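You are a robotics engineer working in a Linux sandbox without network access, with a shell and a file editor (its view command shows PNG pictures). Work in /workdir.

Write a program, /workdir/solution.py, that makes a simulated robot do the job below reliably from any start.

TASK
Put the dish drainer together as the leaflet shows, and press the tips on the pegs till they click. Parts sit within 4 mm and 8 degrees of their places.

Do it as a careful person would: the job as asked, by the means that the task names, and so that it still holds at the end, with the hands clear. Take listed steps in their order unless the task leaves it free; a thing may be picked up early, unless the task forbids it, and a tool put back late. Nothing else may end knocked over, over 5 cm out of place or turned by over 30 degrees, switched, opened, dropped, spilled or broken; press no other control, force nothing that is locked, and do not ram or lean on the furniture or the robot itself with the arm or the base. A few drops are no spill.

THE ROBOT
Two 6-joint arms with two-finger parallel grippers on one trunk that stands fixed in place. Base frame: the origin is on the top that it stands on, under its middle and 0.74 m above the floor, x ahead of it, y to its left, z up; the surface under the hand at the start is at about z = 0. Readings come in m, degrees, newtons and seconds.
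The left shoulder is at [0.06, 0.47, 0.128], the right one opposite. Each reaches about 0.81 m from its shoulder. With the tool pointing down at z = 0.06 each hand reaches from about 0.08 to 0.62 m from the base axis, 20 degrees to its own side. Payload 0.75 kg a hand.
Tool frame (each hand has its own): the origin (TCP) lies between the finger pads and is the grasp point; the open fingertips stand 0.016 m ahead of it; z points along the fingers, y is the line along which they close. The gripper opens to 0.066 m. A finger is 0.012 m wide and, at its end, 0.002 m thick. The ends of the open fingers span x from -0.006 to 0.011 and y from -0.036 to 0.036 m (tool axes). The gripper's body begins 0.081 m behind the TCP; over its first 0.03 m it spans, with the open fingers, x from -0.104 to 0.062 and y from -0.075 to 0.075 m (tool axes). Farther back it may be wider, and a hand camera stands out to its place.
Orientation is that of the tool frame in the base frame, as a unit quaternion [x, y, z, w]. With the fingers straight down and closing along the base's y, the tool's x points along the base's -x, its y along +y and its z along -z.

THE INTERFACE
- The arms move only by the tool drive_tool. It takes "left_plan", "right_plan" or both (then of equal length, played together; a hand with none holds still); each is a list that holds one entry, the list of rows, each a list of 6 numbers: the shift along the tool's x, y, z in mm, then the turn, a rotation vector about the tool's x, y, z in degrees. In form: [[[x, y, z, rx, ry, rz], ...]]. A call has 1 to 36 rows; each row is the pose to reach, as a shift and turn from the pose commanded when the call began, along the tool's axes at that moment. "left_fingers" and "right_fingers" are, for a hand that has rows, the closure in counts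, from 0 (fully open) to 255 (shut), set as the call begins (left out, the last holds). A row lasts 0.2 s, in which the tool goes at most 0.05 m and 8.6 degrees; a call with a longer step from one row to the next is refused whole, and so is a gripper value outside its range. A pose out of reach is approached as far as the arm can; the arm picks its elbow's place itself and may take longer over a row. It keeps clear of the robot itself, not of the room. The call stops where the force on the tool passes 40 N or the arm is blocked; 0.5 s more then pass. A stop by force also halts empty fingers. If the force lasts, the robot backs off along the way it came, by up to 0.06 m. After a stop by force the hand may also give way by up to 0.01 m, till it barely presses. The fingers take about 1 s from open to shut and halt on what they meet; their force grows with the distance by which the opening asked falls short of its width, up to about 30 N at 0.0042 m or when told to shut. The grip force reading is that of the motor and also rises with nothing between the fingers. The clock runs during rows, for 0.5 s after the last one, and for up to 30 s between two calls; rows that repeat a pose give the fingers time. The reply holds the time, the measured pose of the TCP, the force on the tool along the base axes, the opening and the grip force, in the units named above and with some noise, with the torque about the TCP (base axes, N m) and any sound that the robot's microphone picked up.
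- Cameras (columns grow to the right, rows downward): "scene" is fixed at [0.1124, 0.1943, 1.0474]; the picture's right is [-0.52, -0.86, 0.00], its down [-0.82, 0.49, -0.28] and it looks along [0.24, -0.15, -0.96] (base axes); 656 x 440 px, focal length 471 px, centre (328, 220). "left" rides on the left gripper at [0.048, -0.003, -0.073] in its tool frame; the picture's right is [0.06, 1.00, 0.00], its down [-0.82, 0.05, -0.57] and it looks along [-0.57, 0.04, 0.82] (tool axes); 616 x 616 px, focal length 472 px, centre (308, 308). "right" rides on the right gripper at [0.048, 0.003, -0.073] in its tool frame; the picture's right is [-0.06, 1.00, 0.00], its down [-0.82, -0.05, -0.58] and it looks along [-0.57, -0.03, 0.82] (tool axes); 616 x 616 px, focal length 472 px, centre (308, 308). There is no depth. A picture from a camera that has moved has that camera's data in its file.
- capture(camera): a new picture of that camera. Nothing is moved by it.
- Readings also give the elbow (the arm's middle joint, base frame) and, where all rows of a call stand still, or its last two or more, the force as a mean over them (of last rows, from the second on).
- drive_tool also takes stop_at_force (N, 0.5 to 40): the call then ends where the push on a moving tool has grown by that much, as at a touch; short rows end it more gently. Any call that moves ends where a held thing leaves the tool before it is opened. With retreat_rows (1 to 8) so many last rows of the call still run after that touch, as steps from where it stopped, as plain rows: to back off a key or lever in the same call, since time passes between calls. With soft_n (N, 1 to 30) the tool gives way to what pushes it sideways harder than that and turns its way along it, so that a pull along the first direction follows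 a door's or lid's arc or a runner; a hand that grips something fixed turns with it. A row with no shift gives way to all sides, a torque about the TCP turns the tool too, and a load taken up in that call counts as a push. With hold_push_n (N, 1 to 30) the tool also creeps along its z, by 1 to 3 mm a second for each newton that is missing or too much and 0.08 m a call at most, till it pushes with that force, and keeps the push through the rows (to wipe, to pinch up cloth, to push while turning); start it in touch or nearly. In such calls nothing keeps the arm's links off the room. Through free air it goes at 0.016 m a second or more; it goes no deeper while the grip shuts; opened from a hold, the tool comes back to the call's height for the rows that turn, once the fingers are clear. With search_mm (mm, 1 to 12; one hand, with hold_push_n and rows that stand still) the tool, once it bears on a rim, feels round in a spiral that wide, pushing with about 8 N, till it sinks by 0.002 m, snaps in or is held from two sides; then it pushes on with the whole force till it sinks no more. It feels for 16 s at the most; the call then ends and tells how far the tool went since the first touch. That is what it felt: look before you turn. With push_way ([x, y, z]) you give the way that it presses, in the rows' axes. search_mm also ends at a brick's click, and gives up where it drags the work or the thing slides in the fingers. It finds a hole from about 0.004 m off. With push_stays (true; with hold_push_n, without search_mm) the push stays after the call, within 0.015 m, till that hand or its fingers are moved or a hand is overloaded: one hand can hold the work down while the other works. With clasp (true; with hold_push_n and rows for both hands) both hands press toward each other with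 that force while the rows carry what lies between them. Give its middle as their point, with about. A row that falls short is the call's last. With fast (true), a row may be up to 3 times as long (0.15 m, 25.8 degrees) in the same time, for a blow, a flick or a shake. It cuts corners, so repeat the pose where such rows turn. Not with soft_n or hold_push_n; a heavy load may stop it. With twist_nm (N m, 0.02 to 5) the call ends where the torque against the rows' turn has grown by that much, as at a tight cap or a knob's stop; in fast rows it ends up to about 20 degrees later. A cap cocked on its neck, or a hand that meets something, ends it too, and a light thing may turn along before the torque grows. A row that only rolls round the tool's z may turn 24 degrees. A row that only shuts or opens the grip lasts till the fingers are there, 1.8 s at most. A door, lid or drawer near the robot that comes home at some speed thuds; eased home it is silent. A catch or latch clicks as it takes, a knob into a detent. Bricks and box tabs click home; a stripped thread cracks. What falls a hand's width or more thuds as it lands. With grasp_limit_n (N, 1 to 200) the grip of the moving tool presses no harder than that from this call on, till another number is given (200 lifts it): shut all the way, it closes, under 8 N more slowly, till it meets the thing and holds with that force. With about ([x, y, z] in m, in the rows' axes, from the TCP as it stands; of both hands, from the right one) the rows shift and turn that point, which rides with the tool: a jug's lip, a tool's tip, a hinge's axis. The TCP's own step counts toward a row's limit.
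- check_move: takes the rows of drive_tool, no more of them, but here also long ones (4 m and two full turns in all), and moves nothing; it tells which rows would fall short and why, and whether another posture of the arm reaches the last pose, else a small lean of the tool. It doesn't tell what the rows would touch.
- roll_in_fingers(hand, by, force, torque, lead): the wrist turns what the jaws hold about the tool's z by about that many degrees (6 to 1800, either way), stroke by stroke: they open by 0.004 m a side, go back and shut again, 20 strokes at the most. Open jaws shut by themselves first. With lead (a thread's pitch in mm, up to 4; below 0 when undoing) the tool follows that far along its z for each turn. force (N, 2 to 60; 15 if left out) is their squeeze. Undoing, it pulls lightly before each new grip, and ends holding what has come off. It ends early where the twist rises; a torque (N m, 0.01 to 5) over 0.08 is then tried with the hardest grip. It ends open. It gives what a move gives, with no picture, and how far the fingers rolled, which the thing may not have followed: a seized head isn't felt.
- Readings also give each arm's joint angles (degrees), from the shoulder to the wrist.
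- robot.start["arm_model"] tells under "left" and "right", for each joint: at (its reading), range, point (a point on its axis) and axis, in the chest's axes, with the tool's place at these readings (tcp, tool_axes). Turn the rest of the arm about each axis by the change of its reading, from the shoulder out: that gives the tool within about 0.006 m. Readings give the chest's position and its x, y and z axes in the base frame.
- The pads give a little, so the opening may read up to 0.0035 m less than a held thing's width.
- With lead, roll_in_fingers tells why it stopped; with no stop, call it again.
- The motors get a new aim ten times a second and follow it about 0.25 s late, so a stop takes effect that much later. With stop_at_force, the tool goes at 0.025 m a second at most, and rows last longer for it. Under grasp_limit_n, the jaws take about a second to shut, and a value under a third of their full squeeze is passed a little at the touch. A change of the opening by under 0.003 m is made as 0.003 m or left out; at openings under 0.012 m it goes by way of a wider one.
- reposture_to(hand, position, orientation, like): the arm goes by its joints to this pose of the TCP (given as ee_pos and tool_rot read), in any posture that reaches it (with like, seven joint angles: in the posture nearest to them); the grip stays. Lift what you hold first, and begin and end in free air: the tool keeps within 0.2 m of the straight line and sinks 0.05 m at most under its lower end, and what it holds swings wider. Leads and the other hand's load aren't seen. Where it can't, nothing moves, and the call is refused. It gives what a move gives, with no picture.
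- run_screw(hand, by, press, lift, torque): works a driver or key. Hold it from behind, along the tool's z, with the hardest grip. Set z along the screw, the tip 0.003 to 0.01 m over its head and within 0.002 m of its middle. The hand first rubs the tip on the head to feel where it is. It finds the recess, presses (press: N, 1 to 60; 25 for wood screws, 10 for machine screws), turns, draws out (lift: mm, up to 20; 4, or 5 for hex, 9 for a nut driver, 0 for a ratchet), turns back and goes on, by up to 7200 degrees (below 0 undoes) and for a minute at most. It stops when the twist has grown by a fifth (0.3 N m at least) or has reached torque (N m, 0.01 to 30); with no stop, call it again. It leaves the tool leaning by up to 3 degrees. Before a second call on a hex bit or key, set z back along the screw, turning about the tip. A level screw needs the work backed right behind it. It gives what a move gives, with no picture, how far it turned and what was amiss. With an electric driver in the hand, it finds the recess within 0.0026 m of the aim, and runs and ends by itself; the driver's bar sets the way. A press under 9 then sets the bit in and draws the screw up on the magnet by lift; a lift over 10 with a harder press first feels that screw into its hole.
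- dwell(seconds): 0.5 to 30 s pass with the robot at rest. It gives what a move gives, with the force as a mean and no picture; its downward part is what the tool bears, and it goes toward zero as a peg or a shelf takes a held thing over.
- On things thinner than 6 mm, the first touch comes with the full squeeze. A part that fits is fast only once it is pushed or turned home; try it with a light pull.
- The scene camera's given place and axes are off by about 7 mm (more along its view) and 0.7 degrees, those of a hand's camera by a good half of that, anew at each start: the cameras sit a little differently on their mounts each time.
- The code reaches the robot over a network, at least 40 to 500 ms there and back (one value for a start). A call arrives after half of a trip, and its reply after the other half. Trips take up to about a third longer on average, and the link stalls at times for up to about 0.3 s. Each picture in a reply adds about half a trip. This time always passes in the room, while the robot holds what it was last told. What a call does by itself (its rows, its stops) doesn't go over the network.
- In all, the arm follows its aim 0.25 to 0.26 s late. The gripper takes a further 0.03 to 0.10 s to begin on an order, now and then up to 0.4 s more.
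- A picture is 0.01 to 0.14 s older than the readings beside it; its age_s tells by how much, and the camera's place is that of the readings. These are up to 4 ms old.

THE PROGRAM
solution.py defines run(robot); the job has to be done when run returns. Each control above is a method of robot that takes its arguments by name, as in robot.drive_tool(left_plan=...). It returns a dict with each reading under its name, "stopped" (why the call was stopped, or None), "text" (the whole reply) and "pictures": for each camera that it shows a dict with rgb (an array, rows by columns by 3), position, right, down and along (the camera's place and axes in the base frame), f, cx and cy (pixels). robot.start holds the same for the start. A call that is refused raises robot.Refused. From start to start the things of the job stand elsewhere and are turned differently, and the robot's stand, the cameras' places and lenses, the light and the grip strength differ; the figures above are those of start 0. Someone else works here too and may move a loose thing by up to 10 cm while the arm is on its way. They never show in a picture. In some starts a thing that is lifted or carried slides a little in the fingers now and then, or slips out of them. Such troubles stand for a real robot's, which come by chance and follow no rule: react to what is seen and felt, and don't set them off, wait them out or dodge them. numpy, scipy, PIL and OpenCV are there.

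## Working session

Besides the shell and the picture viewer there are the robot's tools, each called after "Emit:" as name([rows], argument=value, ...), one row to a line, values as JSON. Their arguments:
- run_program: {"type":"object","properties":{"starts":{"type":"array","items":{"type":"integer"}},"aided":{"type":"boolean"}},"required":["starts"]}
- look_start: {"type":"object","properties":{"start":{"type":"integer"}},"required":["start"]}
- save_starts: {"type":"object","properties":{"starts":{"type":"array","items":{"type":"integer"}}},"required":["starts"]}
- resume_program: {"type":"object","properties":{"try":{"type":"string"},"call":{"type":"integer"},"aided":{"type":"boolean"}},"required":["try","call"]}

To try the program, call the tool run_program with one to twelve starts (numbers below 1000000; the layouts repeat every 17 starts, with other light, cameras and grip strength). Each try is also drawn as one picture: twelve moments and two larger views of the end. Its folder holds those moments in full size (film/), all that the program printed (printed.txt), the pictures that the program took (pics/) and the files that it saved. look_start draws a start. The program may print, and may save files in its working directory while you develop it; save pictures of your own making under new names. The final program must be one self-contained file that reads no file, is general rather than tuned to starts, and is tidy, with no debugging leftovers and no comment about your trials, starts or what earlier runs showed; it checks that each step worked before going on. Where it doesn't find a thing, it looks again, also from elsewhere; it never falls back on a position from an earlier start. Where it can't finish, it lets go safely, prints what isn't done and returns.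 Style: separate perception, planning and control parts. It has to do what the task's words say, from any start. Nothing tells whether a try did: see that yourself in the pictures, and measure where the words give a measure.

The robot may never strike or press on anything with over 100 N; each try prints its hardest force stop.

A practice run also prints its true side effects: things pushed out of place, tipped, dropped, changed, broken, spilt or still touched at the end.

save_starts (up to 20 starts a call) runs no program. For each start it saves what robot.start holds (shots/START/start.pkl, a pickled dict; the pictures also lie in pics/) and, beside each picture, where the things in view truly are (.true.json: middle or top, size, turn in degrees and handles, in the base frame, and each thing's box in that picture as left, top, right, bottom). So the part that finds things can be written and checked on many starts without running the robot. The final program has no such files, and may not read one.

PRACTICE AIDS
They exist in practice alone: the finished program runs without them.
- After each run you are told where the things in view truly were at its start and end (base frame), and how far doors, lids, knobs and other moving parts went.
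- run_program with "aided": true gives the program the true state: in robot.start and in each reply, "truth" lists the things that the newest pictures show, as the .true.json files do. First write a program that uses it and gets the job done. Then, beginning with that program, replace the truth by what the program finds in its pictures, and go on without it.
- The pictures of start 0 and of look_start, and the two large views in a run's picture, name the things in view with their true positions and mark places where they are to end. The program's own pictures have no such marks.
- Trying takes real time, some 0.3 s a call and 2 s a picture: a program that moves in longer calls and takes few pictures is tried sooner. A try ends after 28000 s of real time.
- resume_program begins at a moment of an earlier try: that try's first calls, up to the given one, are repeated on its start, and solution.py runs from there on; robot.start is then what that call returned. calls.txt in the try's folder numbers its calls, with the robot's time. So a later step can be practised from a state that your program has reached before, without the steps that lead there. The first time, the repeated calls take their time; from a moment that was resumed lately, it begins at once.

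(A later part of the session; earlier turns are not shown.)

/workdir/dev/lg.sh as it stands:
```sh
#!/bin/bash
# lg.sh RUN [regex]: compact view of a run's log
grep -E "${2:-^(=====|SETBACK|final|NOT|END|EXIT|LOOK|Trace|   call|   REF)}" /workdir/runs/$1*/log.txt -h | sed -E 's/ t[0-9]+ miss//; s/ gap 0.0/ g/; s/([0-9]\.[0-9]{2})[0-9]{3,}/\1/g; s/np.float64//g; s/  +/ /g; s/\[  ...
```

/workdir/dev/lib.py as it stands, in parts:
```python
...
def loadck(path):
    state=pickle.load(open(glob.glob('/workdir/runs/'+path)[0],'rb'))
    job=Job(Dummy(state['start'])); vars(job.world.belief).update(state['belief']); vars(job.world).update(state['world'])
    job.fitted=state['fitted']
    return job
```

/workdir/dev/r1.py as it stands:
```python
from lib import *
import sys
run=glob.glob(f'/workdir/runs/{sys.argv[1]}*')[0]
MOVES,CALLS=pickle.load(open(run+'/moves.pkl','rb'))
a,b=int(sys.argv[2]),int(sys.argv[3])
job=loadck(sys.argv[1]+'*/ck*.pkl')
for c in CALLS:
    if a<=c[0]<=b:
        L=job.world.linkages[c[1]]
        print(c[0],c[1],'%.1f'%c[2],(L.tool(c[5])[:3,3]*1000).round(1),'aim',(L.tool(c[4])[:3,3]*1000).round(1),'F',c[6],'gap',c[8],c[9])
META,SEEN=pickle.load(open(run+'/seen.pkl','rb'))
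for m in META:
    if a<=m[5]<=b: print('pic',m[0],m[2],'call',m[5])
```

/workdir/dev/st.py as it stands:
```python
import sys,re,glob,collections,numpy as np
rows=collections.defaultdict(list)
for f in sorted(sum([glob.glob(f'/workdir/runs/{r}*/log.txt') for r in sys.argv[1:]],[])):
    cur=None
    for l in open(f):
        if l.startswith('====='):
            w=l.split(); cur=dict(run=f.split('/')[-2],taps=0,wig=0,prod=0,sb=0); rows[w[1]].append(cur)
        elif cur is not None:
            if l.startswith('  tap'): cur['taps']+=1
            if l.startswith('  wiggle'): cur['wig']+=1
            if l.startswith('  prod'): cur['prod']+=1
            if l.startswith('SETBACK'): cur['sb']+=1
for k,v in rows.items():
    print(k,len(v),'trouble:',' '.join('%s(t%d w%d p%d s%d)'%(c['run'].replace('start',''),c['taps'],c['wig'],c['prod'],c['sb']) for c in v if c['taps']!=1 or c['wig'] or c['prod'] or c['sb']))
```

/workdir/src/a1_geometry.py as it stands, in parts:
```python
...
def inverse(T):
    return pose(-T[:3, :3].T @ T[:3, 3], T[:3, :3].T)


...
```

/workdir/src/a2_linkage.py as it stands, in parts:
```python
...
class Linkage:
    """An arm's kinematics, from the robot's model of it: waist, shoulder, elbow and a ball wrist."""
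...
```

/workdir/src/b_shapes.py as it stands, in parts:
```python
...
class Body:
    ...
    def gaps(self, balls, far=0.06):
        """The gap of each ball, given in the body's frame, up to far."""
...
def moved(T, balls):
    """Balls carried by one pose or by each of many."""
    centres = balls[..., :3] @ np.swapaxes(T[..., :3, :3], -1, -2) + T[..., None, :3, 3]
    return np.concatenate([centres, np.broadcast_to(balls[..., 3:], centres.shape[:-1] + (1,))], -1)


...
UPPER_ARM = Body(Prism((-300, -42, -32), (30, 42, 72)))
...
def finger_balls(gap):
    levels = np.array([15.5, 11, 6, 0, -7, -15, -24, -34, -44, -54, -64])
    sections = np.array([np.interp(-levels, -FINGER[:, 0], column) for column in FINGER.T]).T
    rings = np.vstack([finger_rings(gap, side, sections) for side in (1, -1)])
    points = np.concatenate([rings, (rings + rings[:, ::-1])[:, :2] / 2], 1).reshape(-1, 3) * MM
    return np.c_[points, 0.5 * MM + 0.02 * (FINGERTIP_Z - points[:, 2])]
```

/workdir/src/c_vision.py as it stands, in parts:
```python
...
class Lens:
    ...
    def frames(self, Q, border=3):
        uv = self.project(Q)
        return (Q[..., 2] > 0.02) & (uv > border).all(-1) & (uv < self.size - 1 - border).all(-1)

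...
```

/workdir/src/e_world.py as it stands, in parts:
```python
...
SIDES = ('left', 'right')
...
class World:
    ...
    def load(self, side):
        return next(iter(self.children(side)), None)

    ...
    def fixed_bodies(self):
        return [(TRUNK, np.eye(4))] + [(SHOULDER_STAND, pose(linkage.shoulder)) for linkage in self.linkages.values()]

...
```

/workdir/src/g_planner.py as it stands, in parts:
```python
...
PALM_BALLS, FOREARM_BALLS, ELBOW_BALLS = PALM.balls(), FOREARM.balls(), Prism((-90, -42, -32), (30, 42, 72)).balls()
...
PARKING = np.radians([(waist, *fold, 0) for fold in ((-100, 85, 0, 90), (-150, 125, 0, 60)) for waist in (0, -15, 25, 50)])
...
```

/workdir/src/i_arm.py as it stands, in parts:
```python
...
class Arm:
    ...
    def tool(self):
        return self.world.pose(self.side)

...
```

Emit:
run_program(starts=[22,24,25,26,27,28])

```text
start 22: the program ran to its end; ended at 891 s after 460 calls; force stops 0; side effects: none; picture: runs/027_start22/film.png
truly, at the start (base frame, m): drainer base middle [0.226, -0.033, 0.017], turned -178.0 degrees; tall plate hoop middle [0.285, 0.231, 0.072], turned -66.0 degrees; tall plate hoop middle [0.318, 0.158, 0.072], turned -66.0 degrees; low plate hoop middle [0.269, 0.268, 0.054], turned -66.0 degrees; low plate hoop middle [0.302, 0.195, 0.054], turned -66.0 degrees; glass peg middle [0.435, -0.265, 0.077], turned -103.0 degrees; glass peg middle [0.426, -0.309, 0.077], turned -103.0 degrees; glass peg middle [0.416, -0.353, 0.077], turned -103.0 degrees; cutlery cup middle [0.322, -0.558, 0.045], turned -9.0 degrees; cup divider middle [0.405, -0.401, 0.074], turned -103.0 degrees; peg tip middle [0.316, -0.289, 0.011], turned -2.0 degrees; peg tip middle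 [0.632, -0.236, 0.011], turned 9.0 degrees; peg tip middle [0.227, -0.219, 0.011], turned -77.0 degrees; peg holder middle [0.419, -0.339, 0.021], turned -103.0 degrees; hoop holder middle [0.293, 0.213, 0.021], turned -66.0 degrees; drainer leaflet middle [0.598, 0.05, 0.133], turned -110.0 degrees
truly, at the end (base frame, m): drainer base middle [0.226, -0.033, 0.017], turned -178.0 degrees; tall plate hoop middle [0.351, -0.029, 0.068], turned -178.0 degrees; tall plate hoop middle [0.318, -0.031, 0.068], turned -178.0 degrees; low plate hoop middle [0.285, -0.032, 0.05], turned -178.0 degrees; low plate hoop middle [0.252, -0.033, 0.05], turned -178.0 degrees; glass peg middle [0.114, 0.019, 0.073], turned -58.0 degrees; glass peg middle [0.194, 0.015, 0.073], turned -73.0 degrees; glass peg middle [0.198, -0.084, 0.073], turned -58.0 degrees; cutlery cup middle [0.122, -0.074, 0.059], turned -179.0 degrees; cup divider middle [0.122, -0.074, 0.074], turned -179.0 degrees; peg tip middle [0.194, 0.015, 0.133], turned 60.0 degrees; peg tip middle [0.198, -0.084, 0.133], turned 71.0 degrees; peg tip middle [0.114, 0.019, 0.133], turned -45.0 degrees; peg holder middle [0.416, -0.34, 0.021], turned -103.0 degrees; hoop holder middle [0.293, 0.214, 0.021], turned -66.0 degrees

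start 24: the program ran to its end; ended at 786 s after 465 calls; force stops 0; side effects: none; picture: runs/027_start24/film.png
truly, at the start (base frame, m): drainer base middle [0.319, 0.035, 0.017], turned -91.0 degrees; tall plate hoop middle [0.274, 0.372, 0.072], turned -81.0 degrees; tall plate hoop middle [0.287, 0.293, 0.072], turned -81.0 degrees; low plate hoop middle [0.267, 0.412, 0.054], turned -81.0 degrees; low plate hoop middle [0.281, 0.333, 0.054], turned -81.0 degrees; glass peg middle [0.429, -0.197, 0.077], turned -65.0 degrees; glass peg middle [0.448, -0.238, 0.077], turned -65.0 degrees; glass peg middle [0.468, -0.278, 0.077], turned -65.0 degrees; cutlery cup middle [0.173, -0.339, 0.045], turned 85.0 degrees; cup divider middle [0.489, -0.323, 0.074], turned -65.0 degrees; peg tip middle [0.501, -0.114, 0.011], turned -166.0 degrees; peg tip middle [0.175, -0.171, 0.011], turned -88.0 degrees; peg tip middle [0.311, -0.241, 0.011], turned 133.0 degrees; peg holder middle [0.461, -0.265, 0.021], turned -65.0 degrees; hoop holder middle [0.277, 0.352, 0.021], turned -81.0 degrees; drainer leaflet middle [0.637, 0.094, 0.133], turned -90.0 degrees
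truly, at the end (base frame, m): drainer base middle [0.319, 0.036, 0.017], turned -91.0 degrees; tall plate hoop middle [0.32, 0.16, 0.068], turned -91.0 degrees; tall plate hoop middle [0.32, 0.128, 0.068], turned -91.0 degrees; low plate hoop middle [0.32, 0.094, 0.05], turned -91.0 degrees; low plate hoop middle [0.319, 0.062, 0.05], turned -91.0 degrees; glass peg middle [0.269, 0.006, 0.073], turned -90.0 degrees; glass peg middle [0.262, -0.074, 0.073], turned -40.0 degrees; glass peg middle [0.369, 0.005, 0.073], turned -76.0 degrees; cutlery cup middle [0.356, -0.069, 0.059], turned 89.0 degrees; cup divider middle [0.356, -0.069, 0.074], turned 90.0 degrees; peg tip middle [0.369, 0.005, 0.133], turned -152.0 degrees; peg tip middle [0.262, -0.074, 0.133], turned -109.0 degrees; peg tip middle [0.268, 0.006, 0.134], turned 46.0 degrees; hoop holder middle [0.276, 0.352, 0.021], turned -81.0 degrees; carbon cartridge middle [0.4, -0.745, 0.056], turned -90.0 degrees; peg holder middle [0.458, -0.267, 0.021], turned -64.0 degrees
Setback: the hoop 3 isn't where it was.
Setback: the right arm stopped: out of reach.

start 25: the program ran to its end; ended at 741 s after 443 calls; force stops 0; side effects: none; picture: runs/027_start25/film.png
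truly, at the start (base frame, m): drainer base middle [0.336, 0.055, 0.017], turned -96.0 degrees; tall plate hoop middle [0.38, 0.359, 0.072], turned -74.0 degrees; tall plate hoop middle [0.403, 0.282, 0.072], turned -74.0 degrees; low plate hoop middle [0.369, 0.397, 0.054], turned -74.0 degrees; low plate hoop middle [0.391, 0.321, 0.054], turned -74.0 degrees; glass peg middle [0.485, -0.218, 0.077], turned -116.0 degrees; glass peg middle [0.465, -0.258, 0.077], turned -116.0 degrees; glass peg middle [0.446, -0.299, 0.077], turned -116.0 degrees; cutlery cup middle [0.146, -0.07, 0.045], turned 178.0 degrees; cup divider middle [0.424, -0.343, 0.074], turned -116.0 degrees; peg tip middle [0.244, -0.201, 0.011], turned -29.0 degrees; peg tip middle [0.463, -0.415, 0.011], turned 6.0 degrees; peg tip middle [0.185, -0.368, 0.011], turned -107.0 degrees; drainer leaflet middle [0.61, 0.101, 0.133], turned -87.0 degrees; peg holder middle [0.452, -0.285, 0.021], turned -116.0 degrees; hoop holder middle [0.386, 0.34, 0.021], turned -74.0 degrees
truly, at the end (base frame, m): drainer base middle [0.336, 0.055, 0.017], turned -96.0 degrees; tall plate hoop middle [0.35, 0.176, 0.068], turned -96.0 degrees; tall plate hoop middle [0.347, 0.146, 0.068], turned -96.0 degrees; low plate hoop middle [0.343, 0.114, 0.05], turned -96.0 degrees; low plate hoop middle [0.339, 0.081, 0.05], turned -96.0 degrees; glass peg middle [0.269, -0.048, 0.073], turned -81.0 degrees; glass peg middle [0.382, 0.02, 0.073], turned -95.0 degrees; glass peg middle [0.283, 0.031, 0.073], turned -67.0 degrees; cutlery cup middle [0.362, -0.054, 0.059], turned 83.0 degrees; cup divider middle [0.361, -0.054, 0.074], turned -97.0 degrees; peg tip middle [0.382, 0.02, 0.133], turned 10.0 degrees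; peg tip middle [0.269, -0.048, 0.133], turned 59.0 degrees; peg tip middle [0.283, 0.031, 0.133], turned 154.0 degrees; hoop holder middle [0.384, 0.34, 0.021], turned -74.0 degrees; peg holder middle [0.451, -0.286, 0.021], turned -116.0 degrees; carbon cartridge middle [0.4, -0.745, 0.056], turned -90.0 degrees
Setback: the right arm stopped: out of reach.

start 26: the program ran to its end; ended at 740 s after 432 calls; force stops 0; side effects: none; picture: runs/027_start26/film.png
truly, at the start (base frame, m): drainer base middle [0.237, 0.0, 0.017], turned 10.0 degrees; tall plate hoop middle [0.267, 0.346, 0.072], turned -66.0 degrees; tall plate hoop middle [0.299, 0.273, 0.072], turned -66.0 degrees; low plate hoop middle [0.251, 0.383, 0.054], turned -66.0 degrees; low plate hoop middle [0.283, 0.31, 0.054], turned -66.0 degrees; glass peg middle [0.379, -0.204, 0.077], turned -92.0 degrees; glass peg middle [0.377, -0.249, 0.077], turned -92.0 degrees; glass peg middle [0.376, -0.294, 0.077], turned -92.0 degrees; cutlery cup middle [0.179, -0.298, 0.045], turned 78.0 degrees; cup divider middle [0.374, -0.342, 0.074], turned -92.0 degrees; peg tip middle [0.201, -0.156, 0.011], turned 13.0 degrees; peg tip middle [0.452, -0.269, 0.011], turned -33.0 degrees; peg tip middle [0.243, -0.196, 0.011], turned -139.0 degrees; drainer leaflet middle [0.574, 0.018, 0.133], turned -97.0 degrees; peg holder middle [0.376, -0.279, 0.021], turned -92.0 degrees; hoop holder middle [0.275, 0.328, 0.021], turned -66.0 degrees
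truly, at the end (base frame, m): drainer base middle [0.237, 0.0, 0.017], turned 10.0 degrees; tall plate hoop middle [0.114, -0.021, 0.068], turned -170.0 degrees; tall plate hoop middle [0.146, -0.015, 0.068], turned -170.0 degrees; low plate hoop middle [0.179, -0.011, 0.05], turned -171.0 degrees; low plate hoop middle [0.212, -0.005, 0.05], turned -170.0 degrees; glass peg middle [0.275, -0.045, 0.073], turned -80.0 degrees; glass peg middle [0.355, -0.037, 0.073], turned -67.0 degrees; glass peg middle [0.258, 0.054, 0.073], turned -65.0 degrees; cutlery cup middle [0.335, 0.055, 0.059], turned -170.0 degrees; cup divider middle [0.336, 0.055, 0.074], turned -170.0 degrees; peg tip middle [0.275, -0.045, 0.133], turned 24.0 degrees; peg tip middle [0.258, 0.054, 0.133], turned 7.0 degrees; peg tip middle [0.355, -0.037, 0.133], turned -24.0 degrees; hoop holder middle [0.274, 0.328, 0.021], turned -66.0 degrees; peg holder middle [0.375, -0.279, 0.021], turned -92.0 degrees; carbon cartridge middle [0.35, -0.795, 0.056], turned -90.0 degrees

start 27: the program ran to its end; ended at 811 s after 439 calls; force stops 0; side effects: none; picture: runs/027_start27/film.png
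truly, at the start (base frame, m): drainer base middle [0.228, -0.036, 0.017], turned 87.0 degrees; tall plate hoop middle [0.34, 0.335, 0.072], turned -114.0 degrees; tall plate hoop middle [0.308, 0.262, 0.072], turned -114.0 degrees; low plate hoop middle [0.356, 0.372, 0.054], turned -114.0 degrees; low plate hoop middle [0.324, 0.298, 0.054], turned -114.0 degrees; glass peg middle [0.417, -0.187, 0.077], turned -75.0 degrees; glass peg middle [0.429, -0.231, 0.077], turned -75.0 degrees; glass peg middle [0.441, -0.274, 0.077], turned -75.0 degrees; cutlery cup middle [0.211, -0.294, 0.045], turned 29.0 degrees; cup divider middle [0.454, -0.321, 0.074], turned -75.0 degrees; peg tip middle [0.324, -0.246, 0.011], turned -88.0 degrees; peg tip middle [0.423, 0.114, 0.011], turned -12.0 degrees; peg tip middle [0.54, -0.291, 0.011], turned -87.0 degrees; peg holder middle [0.437, -0.26, 0.021], turned -75.0 degrees; drainer leaflet middle [0.599, 0.072, 0.133], turned -88.0 degrees; hoop holder middle [0.332, 0.317, 0.021], turned -114.0 degrees
truly, at the end (base frame, m): drainer base middle [0.228, -0.036, 0.017], turned 87.0 degrees; tall plate hoop middle [0.221, -0.16, 0.068], turned -93.0 degrees; tall plate hoop middle [0.223, -0.124, 0.068], turned -93.0 degrees; low plate hoop middle [0.227, -0.061, 0.05], turned -93.0 degrees; low plate hoop middle [0.225, -0.094, 0.05], turned -93.0 degrees; glass peg middle [0.18, -0.003, 0.073], turned -62.0 degrees; glass peg middle [0.279, -0.008, 0.073], turned -48.0 degrees; glass peg middle [0.288, 0.072, 0.073], turned -47.0 degrees; cutlery cup middle [0.196, 0.071, 0.059], turned 87.0 degrees; cup divider middle [0.196, 0.071, 0.074], turned -93.0 degrees; peg tip middle [0.288, 0.072, 0.133], turned -13.0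 degrees; peg tip middle [0.18, -0.003, 0.133], turned -44.0 degrees; peg tip middle [0.279, -0.008, 0.133], turned -105.0 degrees; hoop holder middle [0.331, 0.316, 0.021], turned -115.0 degrees; peg holder middle [0.435, -0.261, 0.021], turned -75.0 degrees; carbon cartridge middle [0.4, -0.745, 0.056], turned -90.0 degrees

start 28: the program ran to its end; ended at 834 s after 452 calls; force stops 0; side effects: none; picture: runs/027_start28/film.png
truly, at the start (base frame, m): drainer base middle [0.253, 0.029, 0.017], turned -13.0 degrees; tall plate hoop middle [0.461, 0.297, 0.072], turned -100.0 degrees; tall plate hoop middle [0.447, 0.218, 0.072], turned -100.0 degrees; low plate hoop middle [0.468, 0.336, 0.054], turned -100.0 degrees; low plate hoop middle [0.454, 0.258, 0.054], turned -100.0 degrees; glass peg middle [0.449, -0.185, 0.077], turned -83.0 degrees; glass peg middle [0.455, -0.229, 0.077], turned -83.0 degrees; glass peg middle [0.46, -0.274, 0.077], turned -83.0 degrees; cutlery cup middle [0.196, -0.167, 0.045], turned 129.0 degrees; cup divider middle [0.466, -0.323, 0.074], turned -83.0 degrees; peg tip middle [0.356, -0.366, 0.011], turned 65.0 degrees; peg tip middle [0.486, 0.061, 0.011], turned -48.0 degrees; peg tip middle [0.47, -0.042, 0.011], turned -168.0 degrees; peg holder middle [0.459, -0.259, 0.021], turned -83.0 degrees; hoop holder middle [0.458, 0.277, 0.021], turned -100.0 degrees; drainer leaflet middle [0.664, 0.105, 0.133], turned -89.0 degrees
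truly, at the end (base frame, m): drainer base middle [0.253, 0.029, 0.017], turned -13.0 degrees; tall plate hoop middle [0.132, 0.058, 0.068], turned 167.0 degrees; tall plate hoop middle [0.165, 0.05, 0.068], turned 167.0 degrees; low plate hoop middle [0.228, 0.035, 0.05], turned 167.0 degrees; low plate hoop middle [0.196, 0.043, 0.05], turned 167.0 degrees; glass peg middle [0.271, -0.027, 0.073], turned -73.0 degrees; glass peg middle [0.348, -0.05, 0.073], turned -57.0 degrees; glass peg middle [0.294, 0.071, 0.073], turned -44.0 degrees; cutlery cup middle [0.364, 0.043, 0.059], turned 167.0 degrees; cup divider middle [0.365, 0.043, 0.074], turned 167.0 degrees; peg tip middle [0.271, -0.027, 0.133], turned 112.0 degrees; peg tip middle [0.294, 0.071, 0.133], turned -76.0 degrees; peg tip middle [0.348, -0.05, 0.133], turned 129.0 degrees; hoop holder middle [0.457, 0.277, 0.021], turned -100.0 degrees; carbon cartridge middle [0.4, -0.745, 0.056], turned -90.0 degrees; peg holder middle [0.458, -0.26, 0.021], turned -83.0 degrees
Setback: the tip 3 isn't where it was.
```

```bash
cd /workdir && python dev/st.py 027; grep -h "^final" runs/02[127]*/log.txt | sed -E 's/\[.*\]//' | awk '{k=$2; v=$(NF-3); n[k]++; if(v>1.5) s[k]=s[k]" "v"/"$(NF-1)} END{for(k in n) print k,n[k],s[k]}'; for s in 25 27; do dev/lg.sh 027_start$s '^(=====|  (over|tap|down|foot|wiggle)|final)' | head -16; done
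```

```text
hoop 26 trouble: 027_24(t0 w0 p0 s1) 027_24(t1 w0 p0 s1)
cup 6 trouble: 027_27(t1 w1 p0 s0) 027_28(t1 w1 p0 s0)
divider 6 trouble: 
peg 18 trouble: 
tip 20 trouble: 027_25(t0 w0 p0 s1) 027_28(t0 w0 p0 s1) 027_28(t1 w0 p1 s0)
divider 19 
cup 19 
hoop 80  2.3/2.5 1.8/2.0 3.5/5.8 1.8/1.9 2.0/2.2 1.9/2.1 2.1/1.8 2.3/3.0 2.9/3.7 2.9/3.7 2.9/4.1 3.3/4.3 1.8/1.7
peg 57  3.1/2.8 1.8/0.6
===== hoop 3 left to base pitch 0 cost 0.0
 over c81 [-0.24 0.5 2.7] [-0.2 -0. 0.1] F [2.7, -0.2, 3.5] g022
 tap c82 [0.22 1.17 -8.43] [0.1 -0.1 -0.] F [1.8, 0.0, 2.0] g022
 down c83 [0.62 -1.75 -0.02] [-0.1 -0.3 -0.] F [0.1, 0.5, 7.8] g022
 foot c85 [0.08 0.42 0.5] [0.9 -0.1 0.1] F [0.1, 0.5, 7.8] g022
final hoop 3 [0.60, 0.65] 2.9 mm 4.1 deg
===== hoop 1 left to base pitch 12 cost 0.4
 over c109 [0.02 -0.12 3.73] [-0. 0. -0.1] F [8.4, -8.9, 1.3] g022
 tap c110 [0.14 0.57 -8.7] [-0.1 -0.2 -0.2] F [2.3, -1.9, 3.1] g022
 down c111 [0.22 -0.14 -0.06] [-0.2 -0.2 -0.2] F [-0.2, -1.8, 9.5] g022
 foot c117 [1.11 -0.24 -0.32] [-0.5 -0.5 -0.] F [-0.2, -1.8, 9.5] g022
final hoop 1 [0.62, 0.58] 0.5 mm 0.3 deg
===== hoop 4 left to base pitch 12 cost 0.3
 over c138 [0.46 -0.48 2.36] [-0.1 -0. 0.1] F [-0.8, 1.7, -4.2] g028
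 tap c139 [0.66 -0.71 -6.85] [-0. -0.1 0.1] F [1.5, -1.1, 3.2] g028
 down c140 [0.22 -0.72 -0.9] [-0.3 -0.1 0.] F [3.3, -6.9, 8.5] g025
===== hoop 3 left to base pitch 38 cost 1.3
 over c95 [-0.25 0.21 3.08] [-0.2 0.1 -0.] F [5.8, -17.9, 0.7] g027
 tap c96 [0.05 -0.17 -7.25] [-0.1 -0.1 0.1] F [0.1, -2.3, 3.7] g027
 down c97 [-0.39 -1.19 -1.18] [-0.4 0. -0.2] F [-0.4, -1.7, 3.6] g027
 foot c99 [-0.1 -0.56 -0.7] [0.5 -0.2 0.] F [-0.4, -1.7, 3.6] g027
final hoop 3 [0.76, 0.51] 0.4 mm 0.2 deg
===== hoop 1 left to base pitch 28 cost 0.7
 over c118 [0.12 0.74 2.72] [0.2 0. -0.1] F [2.4, -15.7, -1.1] g029
 tap c119 [0.13 0.76 -7.18] [-0. 0.1 0.1] F [1.5, -1.7, 3.6] g029
 down c120 [0.36 -1.56 -0.38] [-0.5 -0. 0.3] F [2.1, -3.0, 4.7] g029
 foot c122 [0.27 -0.62 -0.05] [0.4 -0.1 0.1] F [2.1, -3.0, 4.7] g029
final hoop 1 [0.66, 0.56] 3.3 mm 4.3 deg
===== hoop 2 left to base pitch 25 cost 0.8
 over c142 [0.09 0.23 4.25] [0. -0.1 -0.] F [0.8, -0.6, 3.1] g027
 tap c143 [0.03 -0.18 -6.02] [0. 0. 0.] F [-0.4, -2.7, 2.6] g027
 down c144 [-0.04 -1.72 -0.2] [-0.3 0.1 0.4] F [2.0, -4.4, 5.9] g027
```

```bash
cd /workdir && for s in 24 25 28; do echo == $s; grep -B9 -A6 "^SETBACK" runs/027_start$s/log.txt | sed -E 's/([0-9]\.[0-9]{2})[0-9]{3,}/\1/g; s/np.float64//g; s/  +/ /g' | cut -c1-260; done
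```

```text
== 24
 pic 29 scene base score 0.54 seen 2085 share 0.85 strain 3.0 [ 0.78 0.37 -0.47] [ 0.01 -0.03 0.04]
 pic 29 scene leaflet score 0.41 seen 3002 share 0.97 strain 7.3 [ 0.93 0.42 -4.28] [-0.17 -0.21 -0.58]
 pic 29 scene hoop holder score 0.48 seen 665 share 0.82 strain 4.0 [-3.28 -4.93 -1.33] [-0.08 0.13 0.04]
 pic 29 scene peg holder score 0.51 seen 532 share 0.74 strain 2.1 [-2.44 3.23 -0.82] [0.05 0.1 0.19]
 pic 29 scene tip score 0.45 seen 45 share 1.00 strain 1.0 [-0.37 2.71 -0.24] [0.06 0. 0.03]
===== hoop 3 left to base pitch 0 cost 0.0
 pic 30 left hoop holder score 0.59 seen 1175 share 0.32 strain 1.9 [ 0.42 -0.31 -0.07] [ 0.06 -0.13 0.05]
 pic 30 left tall hoop score 0.17 seen 610 share 0.56 strain 2.9 [ 0.07 -0.01 0.01] [-0.01 1.74 0.26]
 pic 30 left tall hoop score 0.23 seen 528 share 0.64 strain 0.0 [-0.02 0.03 0.01] [ 0.33 -0.1 0.06]
SETBACK 72 the hoop 3 isn't where it was
 pic 31 left hoop holder score 0.52 seen 2535 share 0.78 strain 1.4 [-0.15 -0.37 -0.18] [0.16 0. 0. ]
 check hoop holder [0.51]
 pic 32 left hoop holder score 0.57 seen 2064 share 0.72 strain 4.8 [-0.08 0.7 0.37] [ 0.06 -0.01 -0.04]
 pic 32 left tall hoop score 0.49 seen 659 share 0.87 strain 0.9 [-0.13 -0.2 0.21] [-0.13 0.26 0.11]
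 check hoop 3 [0.49]
 pic 33 scene base score 0.55 seen 2080 share 0.85 strain 4.0 [ 0.64 0.19 -0.18] [ 0.04 -0.02 0.07]
--
 rel sd [0.6 0.33 0.22] {'base': [0.58, 0.51], 'hoop 4': [0.63, 0.50]}
 over c149 t278 miss [0.15 0.11 2.1 ] [0.1 0. 0. ] F [2.6, -8.0, -2.7] gap 0.0029
 tap c150 t280 miss [ 0.51 -0.88 -6.4 ] [-0.2 -0. -0.3] F [-0.5, -0.8, 2.9] gap 0.0029
 down c151 t281 miss [0.91 0.16 0.51] [-0.2 -0.3 -0.3] F [2.1, -6.4, 10.2] gap 0.0027
 pic 55 right base score 0.57 seen 3686 share 0.50 strain 1.8 [-0.33 0.25 -0.31] [ 0.11 0. -0.03]
 pic 55 right low hoop score 0.53 seen 371 share 0.62 strain 0.9 [ 0.17 -0.44 0.48] [ 0.21 -0.26 0.21]
 pic 56 left base score 0.56 seen 883 share 0.06 strain 0.8 [ 0.01 -0.02 -0.17] [-0.03 -0.03 -0.03]
 pic 56 left low hoop score 0.67 seen 228 share 0.14 strain 7.2 [ 0.03 -0.74 -0.66] [-0.19 0.02 -0.13]
 call 155 drive_tool None ["right hand out of reach, approached as far as the arm can: row 6 (row 6: the arm can't take that pose from this posture; short by 0.019 m and 3.0 degrees)"]
SETBACK 155 the right arm stopped: out of reach
 pic 57 scene base score 0.59 seen 1600 share 0.50 strain 17.4 [0.35 0.65 0.37] [0.13 0. 0.06]
 pic 57 scene leaflet score 0.42 seen 3010 share 0.97 strain 7.4 [-0.08 -0.08 -4.48] [-0.15 -0.18 -0.6 ]
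 pic 57 scene hoop holder score 0.44 seen 115 share 0.15 strain 2.0 [-4.13 -0.35 -1.41] [-0. 0.12 -0.23]
 pic 57 scene peg holder score 0.52 seen 515 share 0.72 strain 1.4 [-1.65 2.81 -0.67] [0.04 0.08 0.22]
 pic 57 scene cup score 0.46 seen 378 share 0.92 strain 5.3 [ 4.45 -5.37 -0.67] [-0.11 -0.05 0.08]
 pic 57 scene tip score 0.48 seen 45 share 1.00 strain 0.8 [-0.26 2.26 -0.2 ] [0.05 0. 0.03]
== 25
CHECKPOINT 395 real 667 sim 667
 pic 120 scene base score 0.59 seen 1843 share 0.79 strain 6.5 [ 0.2 -0.15 -0.53] [-0.04 -0.03 0.09]
 pic 120 scene leaflet score 0.48 seen 1084 share 0.47 strain 2.9 [-3.41 1.61 0.53] [ 0.06 -0.13 -0.33]
 pic 120 scene hoop holder score 0.56 seen 712 share 1.00 strain 1.2 [-0.87 -0.46 -1.04] [-0.03 0.12 0.07]
 pic 120 scene peg holder score 0.66 seen 510 share 0.90 strain 1.8 [-2.1 0.19 -1.09] [-0.01 0.11 0.17]
 pic 120 scene tip score 0.47 seen 50 share 1.00 strain 0.9 [ 0.55 1.66 -1.54] [ 0.11 -0.06 0.03]
===== tip 1 right to peg 3 pitch 10 cost 3.1
 pic 121 right tip score 0.67 seen 361 share 1.00 strain 0.8 [-0.03 0.48 -0.31] [ 0.02 -0.02 -0. ]
 call 400 drive_tool None ["right hand out of reach, approached as far as the arm can: row 3 (row 3: the arm would meet the robot's body; short by 0.003 m and 0.0 degrees)"]
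SETBACK 400 the right arm stopped: out of reach
 pic 122 scene base score 0.60 seen 1845 share 0.79 strain 6.4 [ 0.16 -0.11 -0.59] [-0.05 -0.04 0.06]
 pic 122 scene leaflet score 0.47 seen 2004 share 0.87 strain 2.9 [-2.96 1.34 0.71] [ 0.14 -0.16 -0.59]
 pic 122 scene hoop holder score 0.55 seen 710 share 1.00 strain 1.1 [-1.04 -0.46 -1.02] [-0.03 0.11 0.1 ]
 pic 122 scene peg holder score 0.64 seen 588 share 1.00 strain 2.1 [-1.97 0.04 -1.1 ] [0.01 0.11 0.08]
 pic 122 scene tip score 0.49 seen 42 share 0.86 strain 0.4 [ 0.51 1.17 -1.07] [ 0.08 -0.05 0.03]
===== tip 1 right to peg 3 pitch 10 cost 3.2
== 28
 pic 110 scene base score 0.51 seen 2182 share 0.77 strain 1.0 [-0.24 0.12 0.64] [-0.01 0.05 -0.09]
 pic 110 scene leaflet score 0.46 seen 1095 share 0.42 strain 5.1 [-2.71 1.32 3.41] [0.3 0.01 0.16]
 pic 110 scene hoop holder score 0.59 seen 438 share 0.51 strain 1.3 [ 0.95 -1.38 0.41] [-0.07 -0.03 -0. ]
 pic 110 scene peg holder score 0.66 seen 392 share 0.51 strain 1.4 [1.91 0.5 0.53] [ 0.03 -0.05 -0.14]
 pic 110 scene tip score 0.57 seen 25 share 0.58 strain 0.1 [-0.46 -0.44 -0.2 ] [-0.01 0.02 -0.01]
===== tip 3 right to peg 2 pitch 10 cost 3.1
 pic 111 right tip score 0.60 seen 394 share 1.00 strain 1.3 [-0.96 -0.22 -0.43] [ 0.02 0.02 -0. ]
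 at c347 t651 miss [ 0.68 -0.51 0.43] [-0.1 0.1 -0. ] F [0.7, -0.2, 3.5] gap 0.0379
 closed c348 t653 miss [ 0.38 0.18 -0.86] [ 0. 0.1 -0. ] F [3.2, 2.4, 3.7] gap 0.0
SETBACK 348 the tip 3 isn't where it was
 pic 112 right tip score 0.00 seen 250 share 1.00 strain 0.0 [0. 0. 0.] [0. 0. 0.]
 pic 112 right tip score 0.00 seen 250 share 1.00 strain 0.0 [0. 0. 0.] [0. 0. 0.]
 pic 113 left tip score 0.00 seen 235 share 1.00 strain 0.0 [0. 0. 0.] [0. 0. 0.]
 pic 113 left tip score 0.00 seen 235 share 1.00 strain 0.0 [0. 0. 0.] [0. 0. 0.]
 check tip 3 [0.0, 0.0]
 search 114 scene tip 0.48/1.00(448,-129,0) 0.31/0.56(481,62,0) 0.17/1.00(465,-130,0) 0.16/1.00(432,-124,-0)
```

```bash
cd /workdir && for r in 022_start12 022_start15 022_start20; do echo $r; dev/lg.sh $r '^(  (foot)|final)' | head -4;  grep "tall hoop score" runs/$r/log.txt | tail -4 | cut -c1-150; done; cd dev; python r1.py 027_start25 82 88; python r1.py 027_start27 119 125
```

```text
022_start12
 foot c87 [0.39 -0.13 -0.09] [1.5 -0.2 -0.] F [4.5, -9.2, 7.7] g029
final hoop 3 [0.72, 0.68] 1.9 mm 2.1 deg
 foot c135 [-1.12 -4.21 -0.77] [-0.8 0.1 0.1] F [0.9, -3.8, 6.6] g026
final hoop 1 [0.52, 0.62] 2.1 mm 1.8 deg
     pic 47 left tall hoop score 0.52 seen 722 share 0.64 strain 2.2 [-0.06  0.01 -0.01] [-0.04 -1.99 -0.09]
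     pic 48 right tall hoop score 0.63 seen 920 share 0.80 strain 6.1 [-0.33 -0.18  0.08] [0.11 0.22 0.15]
     pic 129 left tall hoop score 0.53 seen 138 share 0.20 strain 1.7 [0.04 0.12 0.02] [ 0.02 -0.01  0.02]
     pic 129 left tall hoop score 0.60 seen 343 share 0.47 strain 0.7 [ 0.02 -0.02  0.  ] [-0.09 -0.01  0.02]
022_start15
 foot c105 [1.47 -1.03 1.06] [-2.1 -2.2 -0.2] F [7.2, -14.2, 2.7] g029
final hoop 3 [0.65, 0.59] 2.3 mm 3.0 deg
 foot c131 [0.87 -0.75 -0.21] [0.8 -0.4 0.1] F [3.3, -5.0, 7.6] g023
final hoop 1 [0.61, 0.50] 0.2 mm 0.2 deg
     pic 47 left tall hoop score 0.62 seen 782 share 0.59 strain 0.2 [0.05 0.15 0.02] [ 0.02 -0.08  0.08]
     pic 48 right tall hoop score 0.50 seen 849 share 0.81 strain 2.5 [0.25 0.14 0.03] [ 0.07 -0.05 -0.08]
     pic 134 left tall hoop score 0.51 seen 258 share 0.31 strain 3.9 [-0.08  0.06  0.02] [-0.07 -0.11 -0.07]
     pic 134 left tall hoop score 0.60 seen 188 share 0.28 strain 0.1 [-0.04  0.03 -0.  ] [ 0.03  0.03 -0.01]
022_start20
 foot c115 [-0.1 1.01 -0.14] [1.7 0.2 0.2] F [1.3, -4.8, 7.9] g024
final hoop 3 [0.77, 0.67] 0.5 mm 0.3 deg
 foot c143 [0.32 -0.46 -0.2] [1.4 -0.2 -0.2] F [2.2, -2.3, 6.3] g027
final hoop 1 [0.67, 0.66] 2.9 mm 3.7 deg
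     pic 52 left tall hoop score 0.67 seen 540 share 0.48 strain 4.3 [-0.51 -0.06  0.01] [-0.42  3.66  0.07]
     pic 53 right tall hoop score 0.66 seen 839 share 0.83 strain 1.8 [0.05 0.2  0.08] [ 0.45  0.02 -0.04]
     pic 130 left tall hoop score 0.57 seen 1056 share 0.84 strain 2.1 [0.08 0.03 0.1 ] [ 0.06  0.03 -0.03]
     pic 130 left tall hoop score 0.54 seen 924 share 0.76 strain 0.5 [0.03 0.06 0.04] [0.02 0.   0.  ]
82 left 164.1 [357.5 180.  130.7] aim [356.9 177.1 135.5] F [1.8, 0.0, 2.0] gap 0.0022 hoop 3
83 left 165.5 [357.4 177.3 119.1] aim [356.4 176.4 119.4] F [0.1, 0.5, 7.8] gap 0.0022 hoop 3
86 left 167.6 [356.4 177.5 115.9] aim [356.4 176.4 119.4] F [0.9, -0.5, 3.2] gap 0.0123 None
87 left 169.3 [357.  177.4 166.5] aim [360.9 177.1 183.3] F [-0.5, 0.7, -4.7] gap 0.0123 None
pic 33 right call 84
pic 34 left call 85
pic 35 left call 88
119 left 248.5 [ 226.6 -128.7  131.3] aim [ 225.2 -131.3  139.9] F [1.5, -1.7, 3.6] gap 0.0029 hoop 1
120 left 250.1 [ 226.4 -130.2  118.1] aim [ 225.  -131.6  123.9] F [2.1, -3.0, 4.7] gap 0.0029 hoop 1
123 left 252.8 [ 225.9 -129.4  115.1] aim [ 225.  -131.6  123.9] F [0.0, 3.7, 1.2] gap 0.0129 None
124 left 254.7 [ 216.5 -108.5  159.4] aim [ 215.8 -107.7  182.7] F [3.9, -15.5, 1.4] gap 0.0129 None
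pic 43 right call 121
pic 44 left call 122
pic 45 left call 125
```

```bash
cd /workdir/dev && cat > r2.py <<'E'
from lib import *
import sys
np.set_printoptions(precision=1,suppress=True,linewidth=200)
run=glob.glob(f'/workdir/runs/{sys.argv[1]}*')[0]
MOVES,CALLS=pickle.load(open(run+'/moves.pkl','rb'))
a,b=int(sys.argv[2]),int(sys.argv[3])
job=loadck(sys.argv[1]+'*/ck*.pkl')
for c in CALLS:
    if a<=c[0]<=b:
        L=job.world.linkages[c[1]]
        print(c[0],c[1],'%.1f'%c[2],(L.tool(c[5])[:3,3]*1000).round(0),'q',np.degrees(c[5]),'aim',np.degrees(c[4]),'F',c[6],c[9])
print(np.degrees(L.limits).T)
E
python r2.py 027_start24 140 160; python r2.py 027_start25 396 412; grep -h -o "out of reach.*" ../runs/0[012]*/log.txt | sed -E 's/row [0-9]+//g; s/short by.*//' | sort | uniq -c
```

```text
140 right 259.4 [ 403. -380.  289.] q [ 18.6 -91.5  83.3  -7.1  79.2  25. ] aim [ 18.1 -92.8  83.3  -6.7  79.4  24.6] F [6.8, 3.2, 4.0] None
141 right 261.4 [ 351. -473.  310.] q [  0.5 -99.8  85.7  -1.5  88.8   3.2] aim [  -0.1 -100.7   85.2   -1.1   89.6    2.6] F [6.3, 1.3, 5.2] None
142 left 266.0 [320.  91. 180.] q [-65.  -53.1  55.   22.3  96.9 -64.8] aim [-65.2 -53.6  54.6  22.5  96.6 -64.8] F [-3.4, 6.0, -0.9] hoop 4
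143 left 267.4 [321.  88. 123.] q [-65.  -45.8  54.8  22.3  97.1 -64.8] aim [-65.2 -46.6  54.6  22.5  96.6 -64.8] F [-5.5, 12.9, -1.8] hoop 4
144 right 272.7 [ 433. -145.  227.] q [ 30.7 -61.4  60.5  26.9  79.1 -83. ] aim [ 30.7 -61.7  59.4  27.4  78.8 -83.7] F [-10.2, -6.0, -3.4] None
145 right 274.5 [412. -64. 195.] q [  37.5  -52.4   54.7   33.6   76.6 -103.4] aim [  37.6  -52.8   53.6   34.    76.5 -103.7] F [-11.1, -8.2, -3.1] None
148 left 277.1 [321.  91. 106.] q [-64.9 -45.7  58.   22.3  94.  -65.9] aim [-64.4 -47.9  58.3  22.2  93.6 -65.9] F [6.7, -12.9, -0.9] hoop 4
149 left 278.1 [320.  91. 105.] q [-64.9 -45.7  58.1  22.   94.  -65.8] aim [-64.7 -47.9  58.3  22.1  93.6 -65.6] F [2.6, -8.0, -2.7] hoop 4
150 left 279.7 [321.  90.  97.] q [-64.9 -45.4  59.2  22.   92.3 -66.1] aim [-64.8 -46.1  59.4  22.1  92.1 -66.4] F [-0.5, -0.8, 2.9] hoop 4
151 left 281.3 [321.  91.  84.] q [-64.9 -44.9  60.9  22.2  90.1 -67.1] aim [-64.8 -45.2  61.   22.1  89.8 -67.4] F [2.1, -6.4, 10.2] hoop 4
154 right 294.5 [  89. -140.  618.] q [ 74.2 -99.   48.   19.8  66.  -75.6] aim [  74.5 -100.2   47.8   19.8   65.2  -75.3] F [1.6, -1.5, -6.8] None
155 right 296.6 [  16. -269.  707.] q [  97.1 -111.7   45.3    6.2   60.7  -60.9] aim [  97.1 -111.7   45.3    6.2   60.7  -60.9] F [0.3, 1.0, -3.9] None
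156 left 298.7 [321.  91.  83.] q [-64.9 -45.   61.1  22.3  90.  -67.1] aim [-64.8 -45.2  61.   22.1  89.8 -67.4] F [-1.5, -0.7, 7.9] hoop 4
157 left 300.5 [321.  91. 118.] q [-64.9 -46.7  57.1  22.4  95.1 -64.5] aim [-64.7 -48.9  56.4  22.7  95.1 -64.4] F [0.5, 0.0, -6.8] hoop 4
159 left 301.8 [321.  91. 119.] q [-64.9 -46.6  56.9  22.3  95.5 -64.9] aim [-64.4 -46.9  55.5  22.3  96.  -64.9] F [-4.0, 9.0, -3.1] hoop 4
160 right 307.7 [ 167. -245.  535.] q [  63.1 -119.9   75.4    1.8   64.5  -83.4] aim [  61.4 -119.3   75.     3.2   65.   -85.7] F [2.2, -0.8, 4.5] None
[[-175.  -182.8   -9.2 -175.  -105.1 -175. ]
 [ 175.    -8.8  166.8  175.   125.9  175. ]]
397 right 669.2 [368.   2. 201.] q [ 56.8 -49.5  44.   -0.   76.    6.6] aim [ 57.  -51.   42.9   0.   75.7   6.4] F [0.1, -0.6, -3.4] None
398 right 673.6 [ 176. -365.   71.] q [  52.7 -108.8  138.6   -9.5   62.9  106.3] aim [  52.1 -108.8  138.4   -9.6   62.4  106.2] F [2.1, 3.9, 0.8] None
400 right 675.1 [ 180. -368.   51.] q [  50.7 -105.4  141.    -9.9   57.   106.2] aim [  50.7 -105.4  141.    -9.9   57.   106.2] F [-0.9, 1.9, 2.7] None
401 left 677.1 [364. 168. 263.] q [-19.3 -76.6  94.6 -72.9  75.2 -52.6] aim [-19.4 -76.8  93.8 -73.5  75.3 -52.9] F [-1.4, -0.4, 0.8] None
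402 right 678.9 [ 178. -364.   83.] q [  52.6 -109.8  136.6   -9.2   65.8  105.9] aim [  52.7 -110.   135.3   -8.7   66.3  105.7] F [1.6, -0.6, -4.9] None
404 right 680.5 [ 178. -363.   84.] q [  52.4 -109.8  136.5   -9.1   65.8  105.7] aim [  52.7 -110.   135.3   -8.7   66.3  105.7] F [1.6, 0.1, -5.3] None
405 right 684.8 [ 196. -357.   72.] q [ 36.5 -97.2 130.2   3.   67.7   9. ] aim [ 35.6 -97.2 130.8   3.2  66.9   8. ] F [-0.1, 1.6, 3.6] None
406 right 685.5 [ 195. -358.   70.] q [ 36.3 -97.1 130.6   2.9  67.3   8.8] aim [ 36.  -97.9 130.7   3.1  67.    8.5] F [3.0, 4.0, 1.0] None
408 right 687.0 [ 191. -363.   47.] q [ 36.2 -95.  134.2   3.   61.4   8.6] aim [ 35.7 -95.  134.2   3.2  61.3   8.1] F [-0.5, 1.8, 3.8] None
409 right 688.5 [ 188. -365.   19.] q [ 36.1 -90.6 137.4   3.2  54.    8.4] aim [ 36.2 -91.  137.7   3.4  53.8   8. ] F [0.0, 1.6, 4.0] None
410 right 689.9 [ 187. -365.   19.] q [ 36.  -90.7 137.5   3.5  54.    7.6] aim [ 36.2 -91.  137.7   3.4  53.8   8. ] F [0.3, 2.2, 4.6] None
411 right 691.1 [ 187. -365.   36.] q [ 36.  -94.3 136.3   3.3  58.3   7.6] aim [ 36.  -94.6 135.3   3.3  58.5   8. ] F [-0.7, -0.3, -6.3] tip 1
412 right 696.0 [287.  -7. 244.] q [ 60.3 -55.9  45.5   9.2  86.3 122.6] aim [ 60.3 -57.   45.8   9.4  85.5 122.7] F [-2.6, -5.9, -2.4] tip 1
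[[-175.  -182.8   -9.2 -175.  -105.  -175. ]
 [ 175.    -8.8  166.8  175.   126.   175. ]]
      6 out of reach
      1 out of reach, approached as far as the arm can:  (: joint 5 at its end (1 is at the shoulder); 
      3 out of reach, approached as far as the arm can:  (: the arm can't take that pose from this posture; 
      1 out of reach, approached as far as the arm can:  (: the arm would meet the robot's body; 
```

```bash
cd /workdir/dev && cat > r3.py <<'E'
from lib import *
np.set_printoptions(precision=1,suppress=True,linewidth=200)
job=loadck('027_start24*/ck*.pkl'); L=job.world.linkages['right']; print(L.lengths, L.shoulder)
for q in PARKING[[0,4]]: print(np.degrees(q),(L.frames(q)[2][:3,3]-L.shoulder)*1000,(L.tool(q)[:3,3]-L.shoulder)*1000)
for run in sorted(glob.glob('/workdir/runs/02[127]*')):
    MOVES,CALLS=pickle.load(open(run+'/moves.pkl','rb'))
    for c in CALLS:
        L=job.world.linkages[c[1]]; w=L.frames(c[5])[2][:3,3]-L.shoulder
        if np.hypot(*w[:2])<.13: print(run[-11:],c[0],c[1],'r %.0f z %.0f'%(np.hypot(*w[:2])*1000,w[2]*1000),np.degrees(c[5]),np.degrees(c[4]-c[5]))
E
python r3.py | head -40
```

```text
[0.3 0.3 0.2] [ 0.1 -0.5  0.1]
[   0. -100.   85.    0.   90.    0.] [236.7   0.  378.9] [288.4   0.  186. ]
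[   0. -150.  125.    0.   60.    0.] [  7.    0.  279.8] [170.6   0.  165.2]
021_start14 29 right r 41 z 394 [  56.  -132.6   98.5  -63.7   75.6 -144.2] [-2.6 -0.3 -0.1  0.9 -1.7 -0.9]
021_start16 3 right r 3 z 279 [   7.3 -150.9  125.2    7.1   59.9   -7.5] [ 7.5  0.7 -0.2 -7.1 -0.4  7.2]
021_start16 4 right r 6 z 279 [   7.9 -150.3  125.2    6.6   60.6   -7.3] [ 7.1  0.3 -0.7 -6.6 -0.9  7.3]
021_start16 31 right r 9 z 282 [  16.  -149.4  124.5   -1.8   58.6    1. ] [-0.4  0.  -0.3  0.3 -0.5 -0.1]
021_start16 61 right r 7 z 282 [ -20.5 -149.9  124.6   -5.4   59.1    4.4] [-4.2  0.3 -0.3  4.  -0.6 -3.9]
021_start18 123 right r 87 z 531 [-147.5 -107.8   54.8 -141.8  136.8  -74.1] [181.3 -18.4  -0.6 166.4 -48.7 -30.9]
021_start19 1 left r 5 z 278 [  22.3 -150.6  125.3  -20.3   63.    21.8] [-22.    0.4  -0.3  20.4  -3.5 -21.5]
021_start19 2 left r 5 z 278 [  23.5 -150.6  125.4  -21.9   63.3   23.2] [-23.2   0.3  -0.4  22.   -3.8 -22.9]
021_start19 3 left r 7 z 278 [  15.5 -150.1  125.4  -14.7   62.    15.7] [-15.5   0.2  -0.9  14.7  -2.3 -15.7]
021_start19 34 left r 5 z 277 [   3.2 -150.6  125.6   -8.2   62.5   -0. ] [-1.3 -0.4  0.   2.  -0.6 -1.5]
021_start19 216 right r 124 z 564 [ 25.5 -95.   35.2 -64.8  74.3 -91.4] [ 0.   0.  -2.  -0.2 -0.2 -0.2]
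021_start23 3 right r 5 z 279 [   2.7 -150.6  125.3   12.3   60.4  -12.5] [ 12.    0.4  -0.3 -12.2  -0.9  12.2]
021_start23 4 right r 5 z 278 [   2.9 -150.6  125.3   11.4   60.9  -12.2] [ 12.1   0.6  -0.8 -11.4  -1.2  12.2]
021_start23 33 right r 8 z 279 [  17.2 -149.8  125.1   -0.6   61.2    1.7] [-3.5 -0.3  0.   2.7 -0.5 -3.5]
/021_start3 3 right r 4 z 280 [   5.  -150.6  125.     9.5   60.2  -10.1] [ 9.7  0.4 -0.1 -9.6 -0.6  9.8]
/021_start3 4 right r 6 z 279 [   4.5 -150.2  125.1    9.8   60.9  -10.9] [10.5  0.2 -0.6 -9.8 -1.2 10.9]
/021_start3 34 right r 84 z 319 [  30.  -131.5  114.1   -7.5   61.5  -14.7] [-0.2 -0.3 -0.1  0.  -0.3  0.1]
/021_start3 35 right r 8 z 280 [  15.3 -149.9  125.     0.6   57.6    1.1] [-0.1 -0.2 -0.   0.3 -0.1 -0. ]
/021_start3 53 right r 74 z 279 [  14.7 -135.6  123.1   -6.5   55.9  -63.5] [ 0.8 -0.3  0.1 -1.  -0.1  1.9]
/021_start3 54 right r 7 z 278 [   8.8 -150.1  125.3    7.7   58.3   -6.6] [ 6.4 -0.1 -0.2 -6.8 -0.5  7.7]
/021_start3 56 right r 80 z 328 [  34.8 -131.6  112.3    2.2   71.7  129.7] [-0.4  0.3 -1.1  0.6 -0.  -0.2]
/021_start3 57 right r 100 z 336 [  39.9 -127.3  109.3    1.8   74.8  160.5] [-0.2  0.2 -1.1  0.3  0.  -0.1]
/021_start3 59 right r 84 z 261 [  50.9 -134.2  126.3   -1.5   80.1  111.3] [ 0.3  0.  -0.1 -0.   0.  -0.4]
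/021_start3 228 right r 128 z 537 [   7.  -100.7   48.8  -21.1   90.3  -50.7] [ 0.1 -0.7 -1.2 -0.5  0.2  0.6]
/021_start3 229 right r 5 z 557 [ -15.3 -112.3   46.1   -9.3   89.3  -51.7] [0. 0. 0. 0. 0. 0.]
/021_start3 230 right r 5 z 558 [  -8.3 -112.3   46.1  -15.9   89.9  -48.9] [-7.   0.   0.   6.5 -0.6 -2.8]
022_start12 308 right r 46 z 430 [  27.  -127.9   89.    24.6   62.9    8.2] [ 0.9 -0.3 -0.2 -0.9 -0.6  1.2]
022_start15 3 right r 3 z 278 [   8.7 -151.   125.4    5.9   59.7   -6. ] [ 6.   0.8 -0.5 -6.  -0.1  5.7]
022_start15 4 right r 6 z 277 [   8.5 -150.5  125.5    6.2   60.    -7. ] [ 6.5  0.5 -1.  -6.2 -0.3  7. ]
022_start15 33 right r 7 z 280 [  14.4 -149.9  124.8    3.3   57.2    3.5] [ 0.4 -0.1 -0.  -0.7 -0.4  1. ]
022_start15 55 right r 91 z 297 [  -0.5 -131.3  118.3  -11.4   58.8  -15.9] [-0.9 -0.4 -0.1  0.7 -0.2 -0.3]
022_start15 56 right r 8 z 279 [ -21.3 -149.9  125.2   -1.3   57.1    9. ] [-3.8 -0.2 -0.1  3.8 -0.3 -4.1]
022_start21 442 left r 79 z 393 [ -11.3 -126.6   97.2  -12.7   89.7 -159.4] [ 0.6 -0.4  0.2 -0.5 -0.2  0.6]
022_start21 443 left r 78 z 334 [ -10.8 -131.5  111.   -13.1   81.2 -157.3] [ 0.1 -0.4  0.1 -0.2 -0.1  0.4]
027_start24 155 right r 7 z 559 [  97.1 -111.7   45.3    6.2   60.7  -60.9] [0. 0. 0. 0. 0. 0.]
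027_start24 160 right r 61 z 476 [  63.1 -119.9   75.4    1.8   64.5  -83.4] [-1.7  0.6 -0.4  1.4  0.5 -2.3]
027_start27 3 right r 3 z 279 [  22.3 -150.9  125.2   -7.2   59.7    7.9] [-7.5  0.6 -0.2  7.1 -0.2 -8.1]
```

```bash
cd /workdir/dev && cat > r4.py <<'E'
from lib import *
np.set_printoptions(precision=0,suppress=True,linewidth=200)
job=loadck('027_start24*/ck*.pkl'); w=job.world
def parts(side,q):
    L=w.linkages[side]; frames=L.frames(q); tool=frames[-1]@Linkage.FLANGE
    bulk=moved(tool,np.vstack([PALM_BALLS,finger_balls(.038)[::9]]))
    return np.array([body.gaps(moved(inverse(T),bulk),.2).min(1) for body,T in w.fixed_bodies()]+[UPPER_ARM.gaps(moved(np.linalg.inv(frames[1]),bulk),.2).min(1)]).T*1000
print(parts('right',np.radians([[50.7,-105.4,141,-9.9,57,106.2],[52.7,-108.8,138.6,-9.5,62.9,106.3],[36.1,-90.6,137.4,3.2,54,8.4]])))
rows=[]
for run in sorted(glob.glob('/workdir/runs/02[127]*')):
    MOVES,CALLS=pickle.load(open(run+'/moves.pkl','rb'))
    for side in SIDES:
        cs=[c for c in CALLS if c[1]==side]; g=parts(side,np.array([c[4] for c in cs]))
        rows+=[(x[0],min(x[1:3]),x[3],run[-11:],c[0]) for x,c in zip(g,cs)]
for k in range(3): print([('%.0f'%r[k],r[3],r[4]) for r in sorted(rows,key=lambda r:r[k])[:8]])
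E
python r4.py
```

```text
[[200. 200.  18.  50.]
 [200. 200.  17.  51.]
 [200. 200.  37.  93.]]
[('41', '027_start24', 267), ('44', '027_start22', 295), ('44', '027_start22', 298), ('45', '027_start22', 379), ('46', '/021_start3', 157), ('47', '027_start26', 89), ('47', '027_start26', 92), ('47', '027_start22', 378)]
[('18', '027_start25', 400), ('19', '027_start25', 398), ('24', '021_start14', 415), ('24', '021_start14', 416), ('30', '027_start25', 402), ('30', '027_start25', 404), ('33', '021_start14', 417), ('33', '022_start20', 210)]
[('50', '027_start25', 400), ('53', '027_start25', 398), ('63', '027_start25', 402), ('63', '027_start25', 404), ('68', '022_start20', 210), ('68', '022_start20', 211), ('68', '/021_start3', 197), ('68', '/021_start3', 198)]
```

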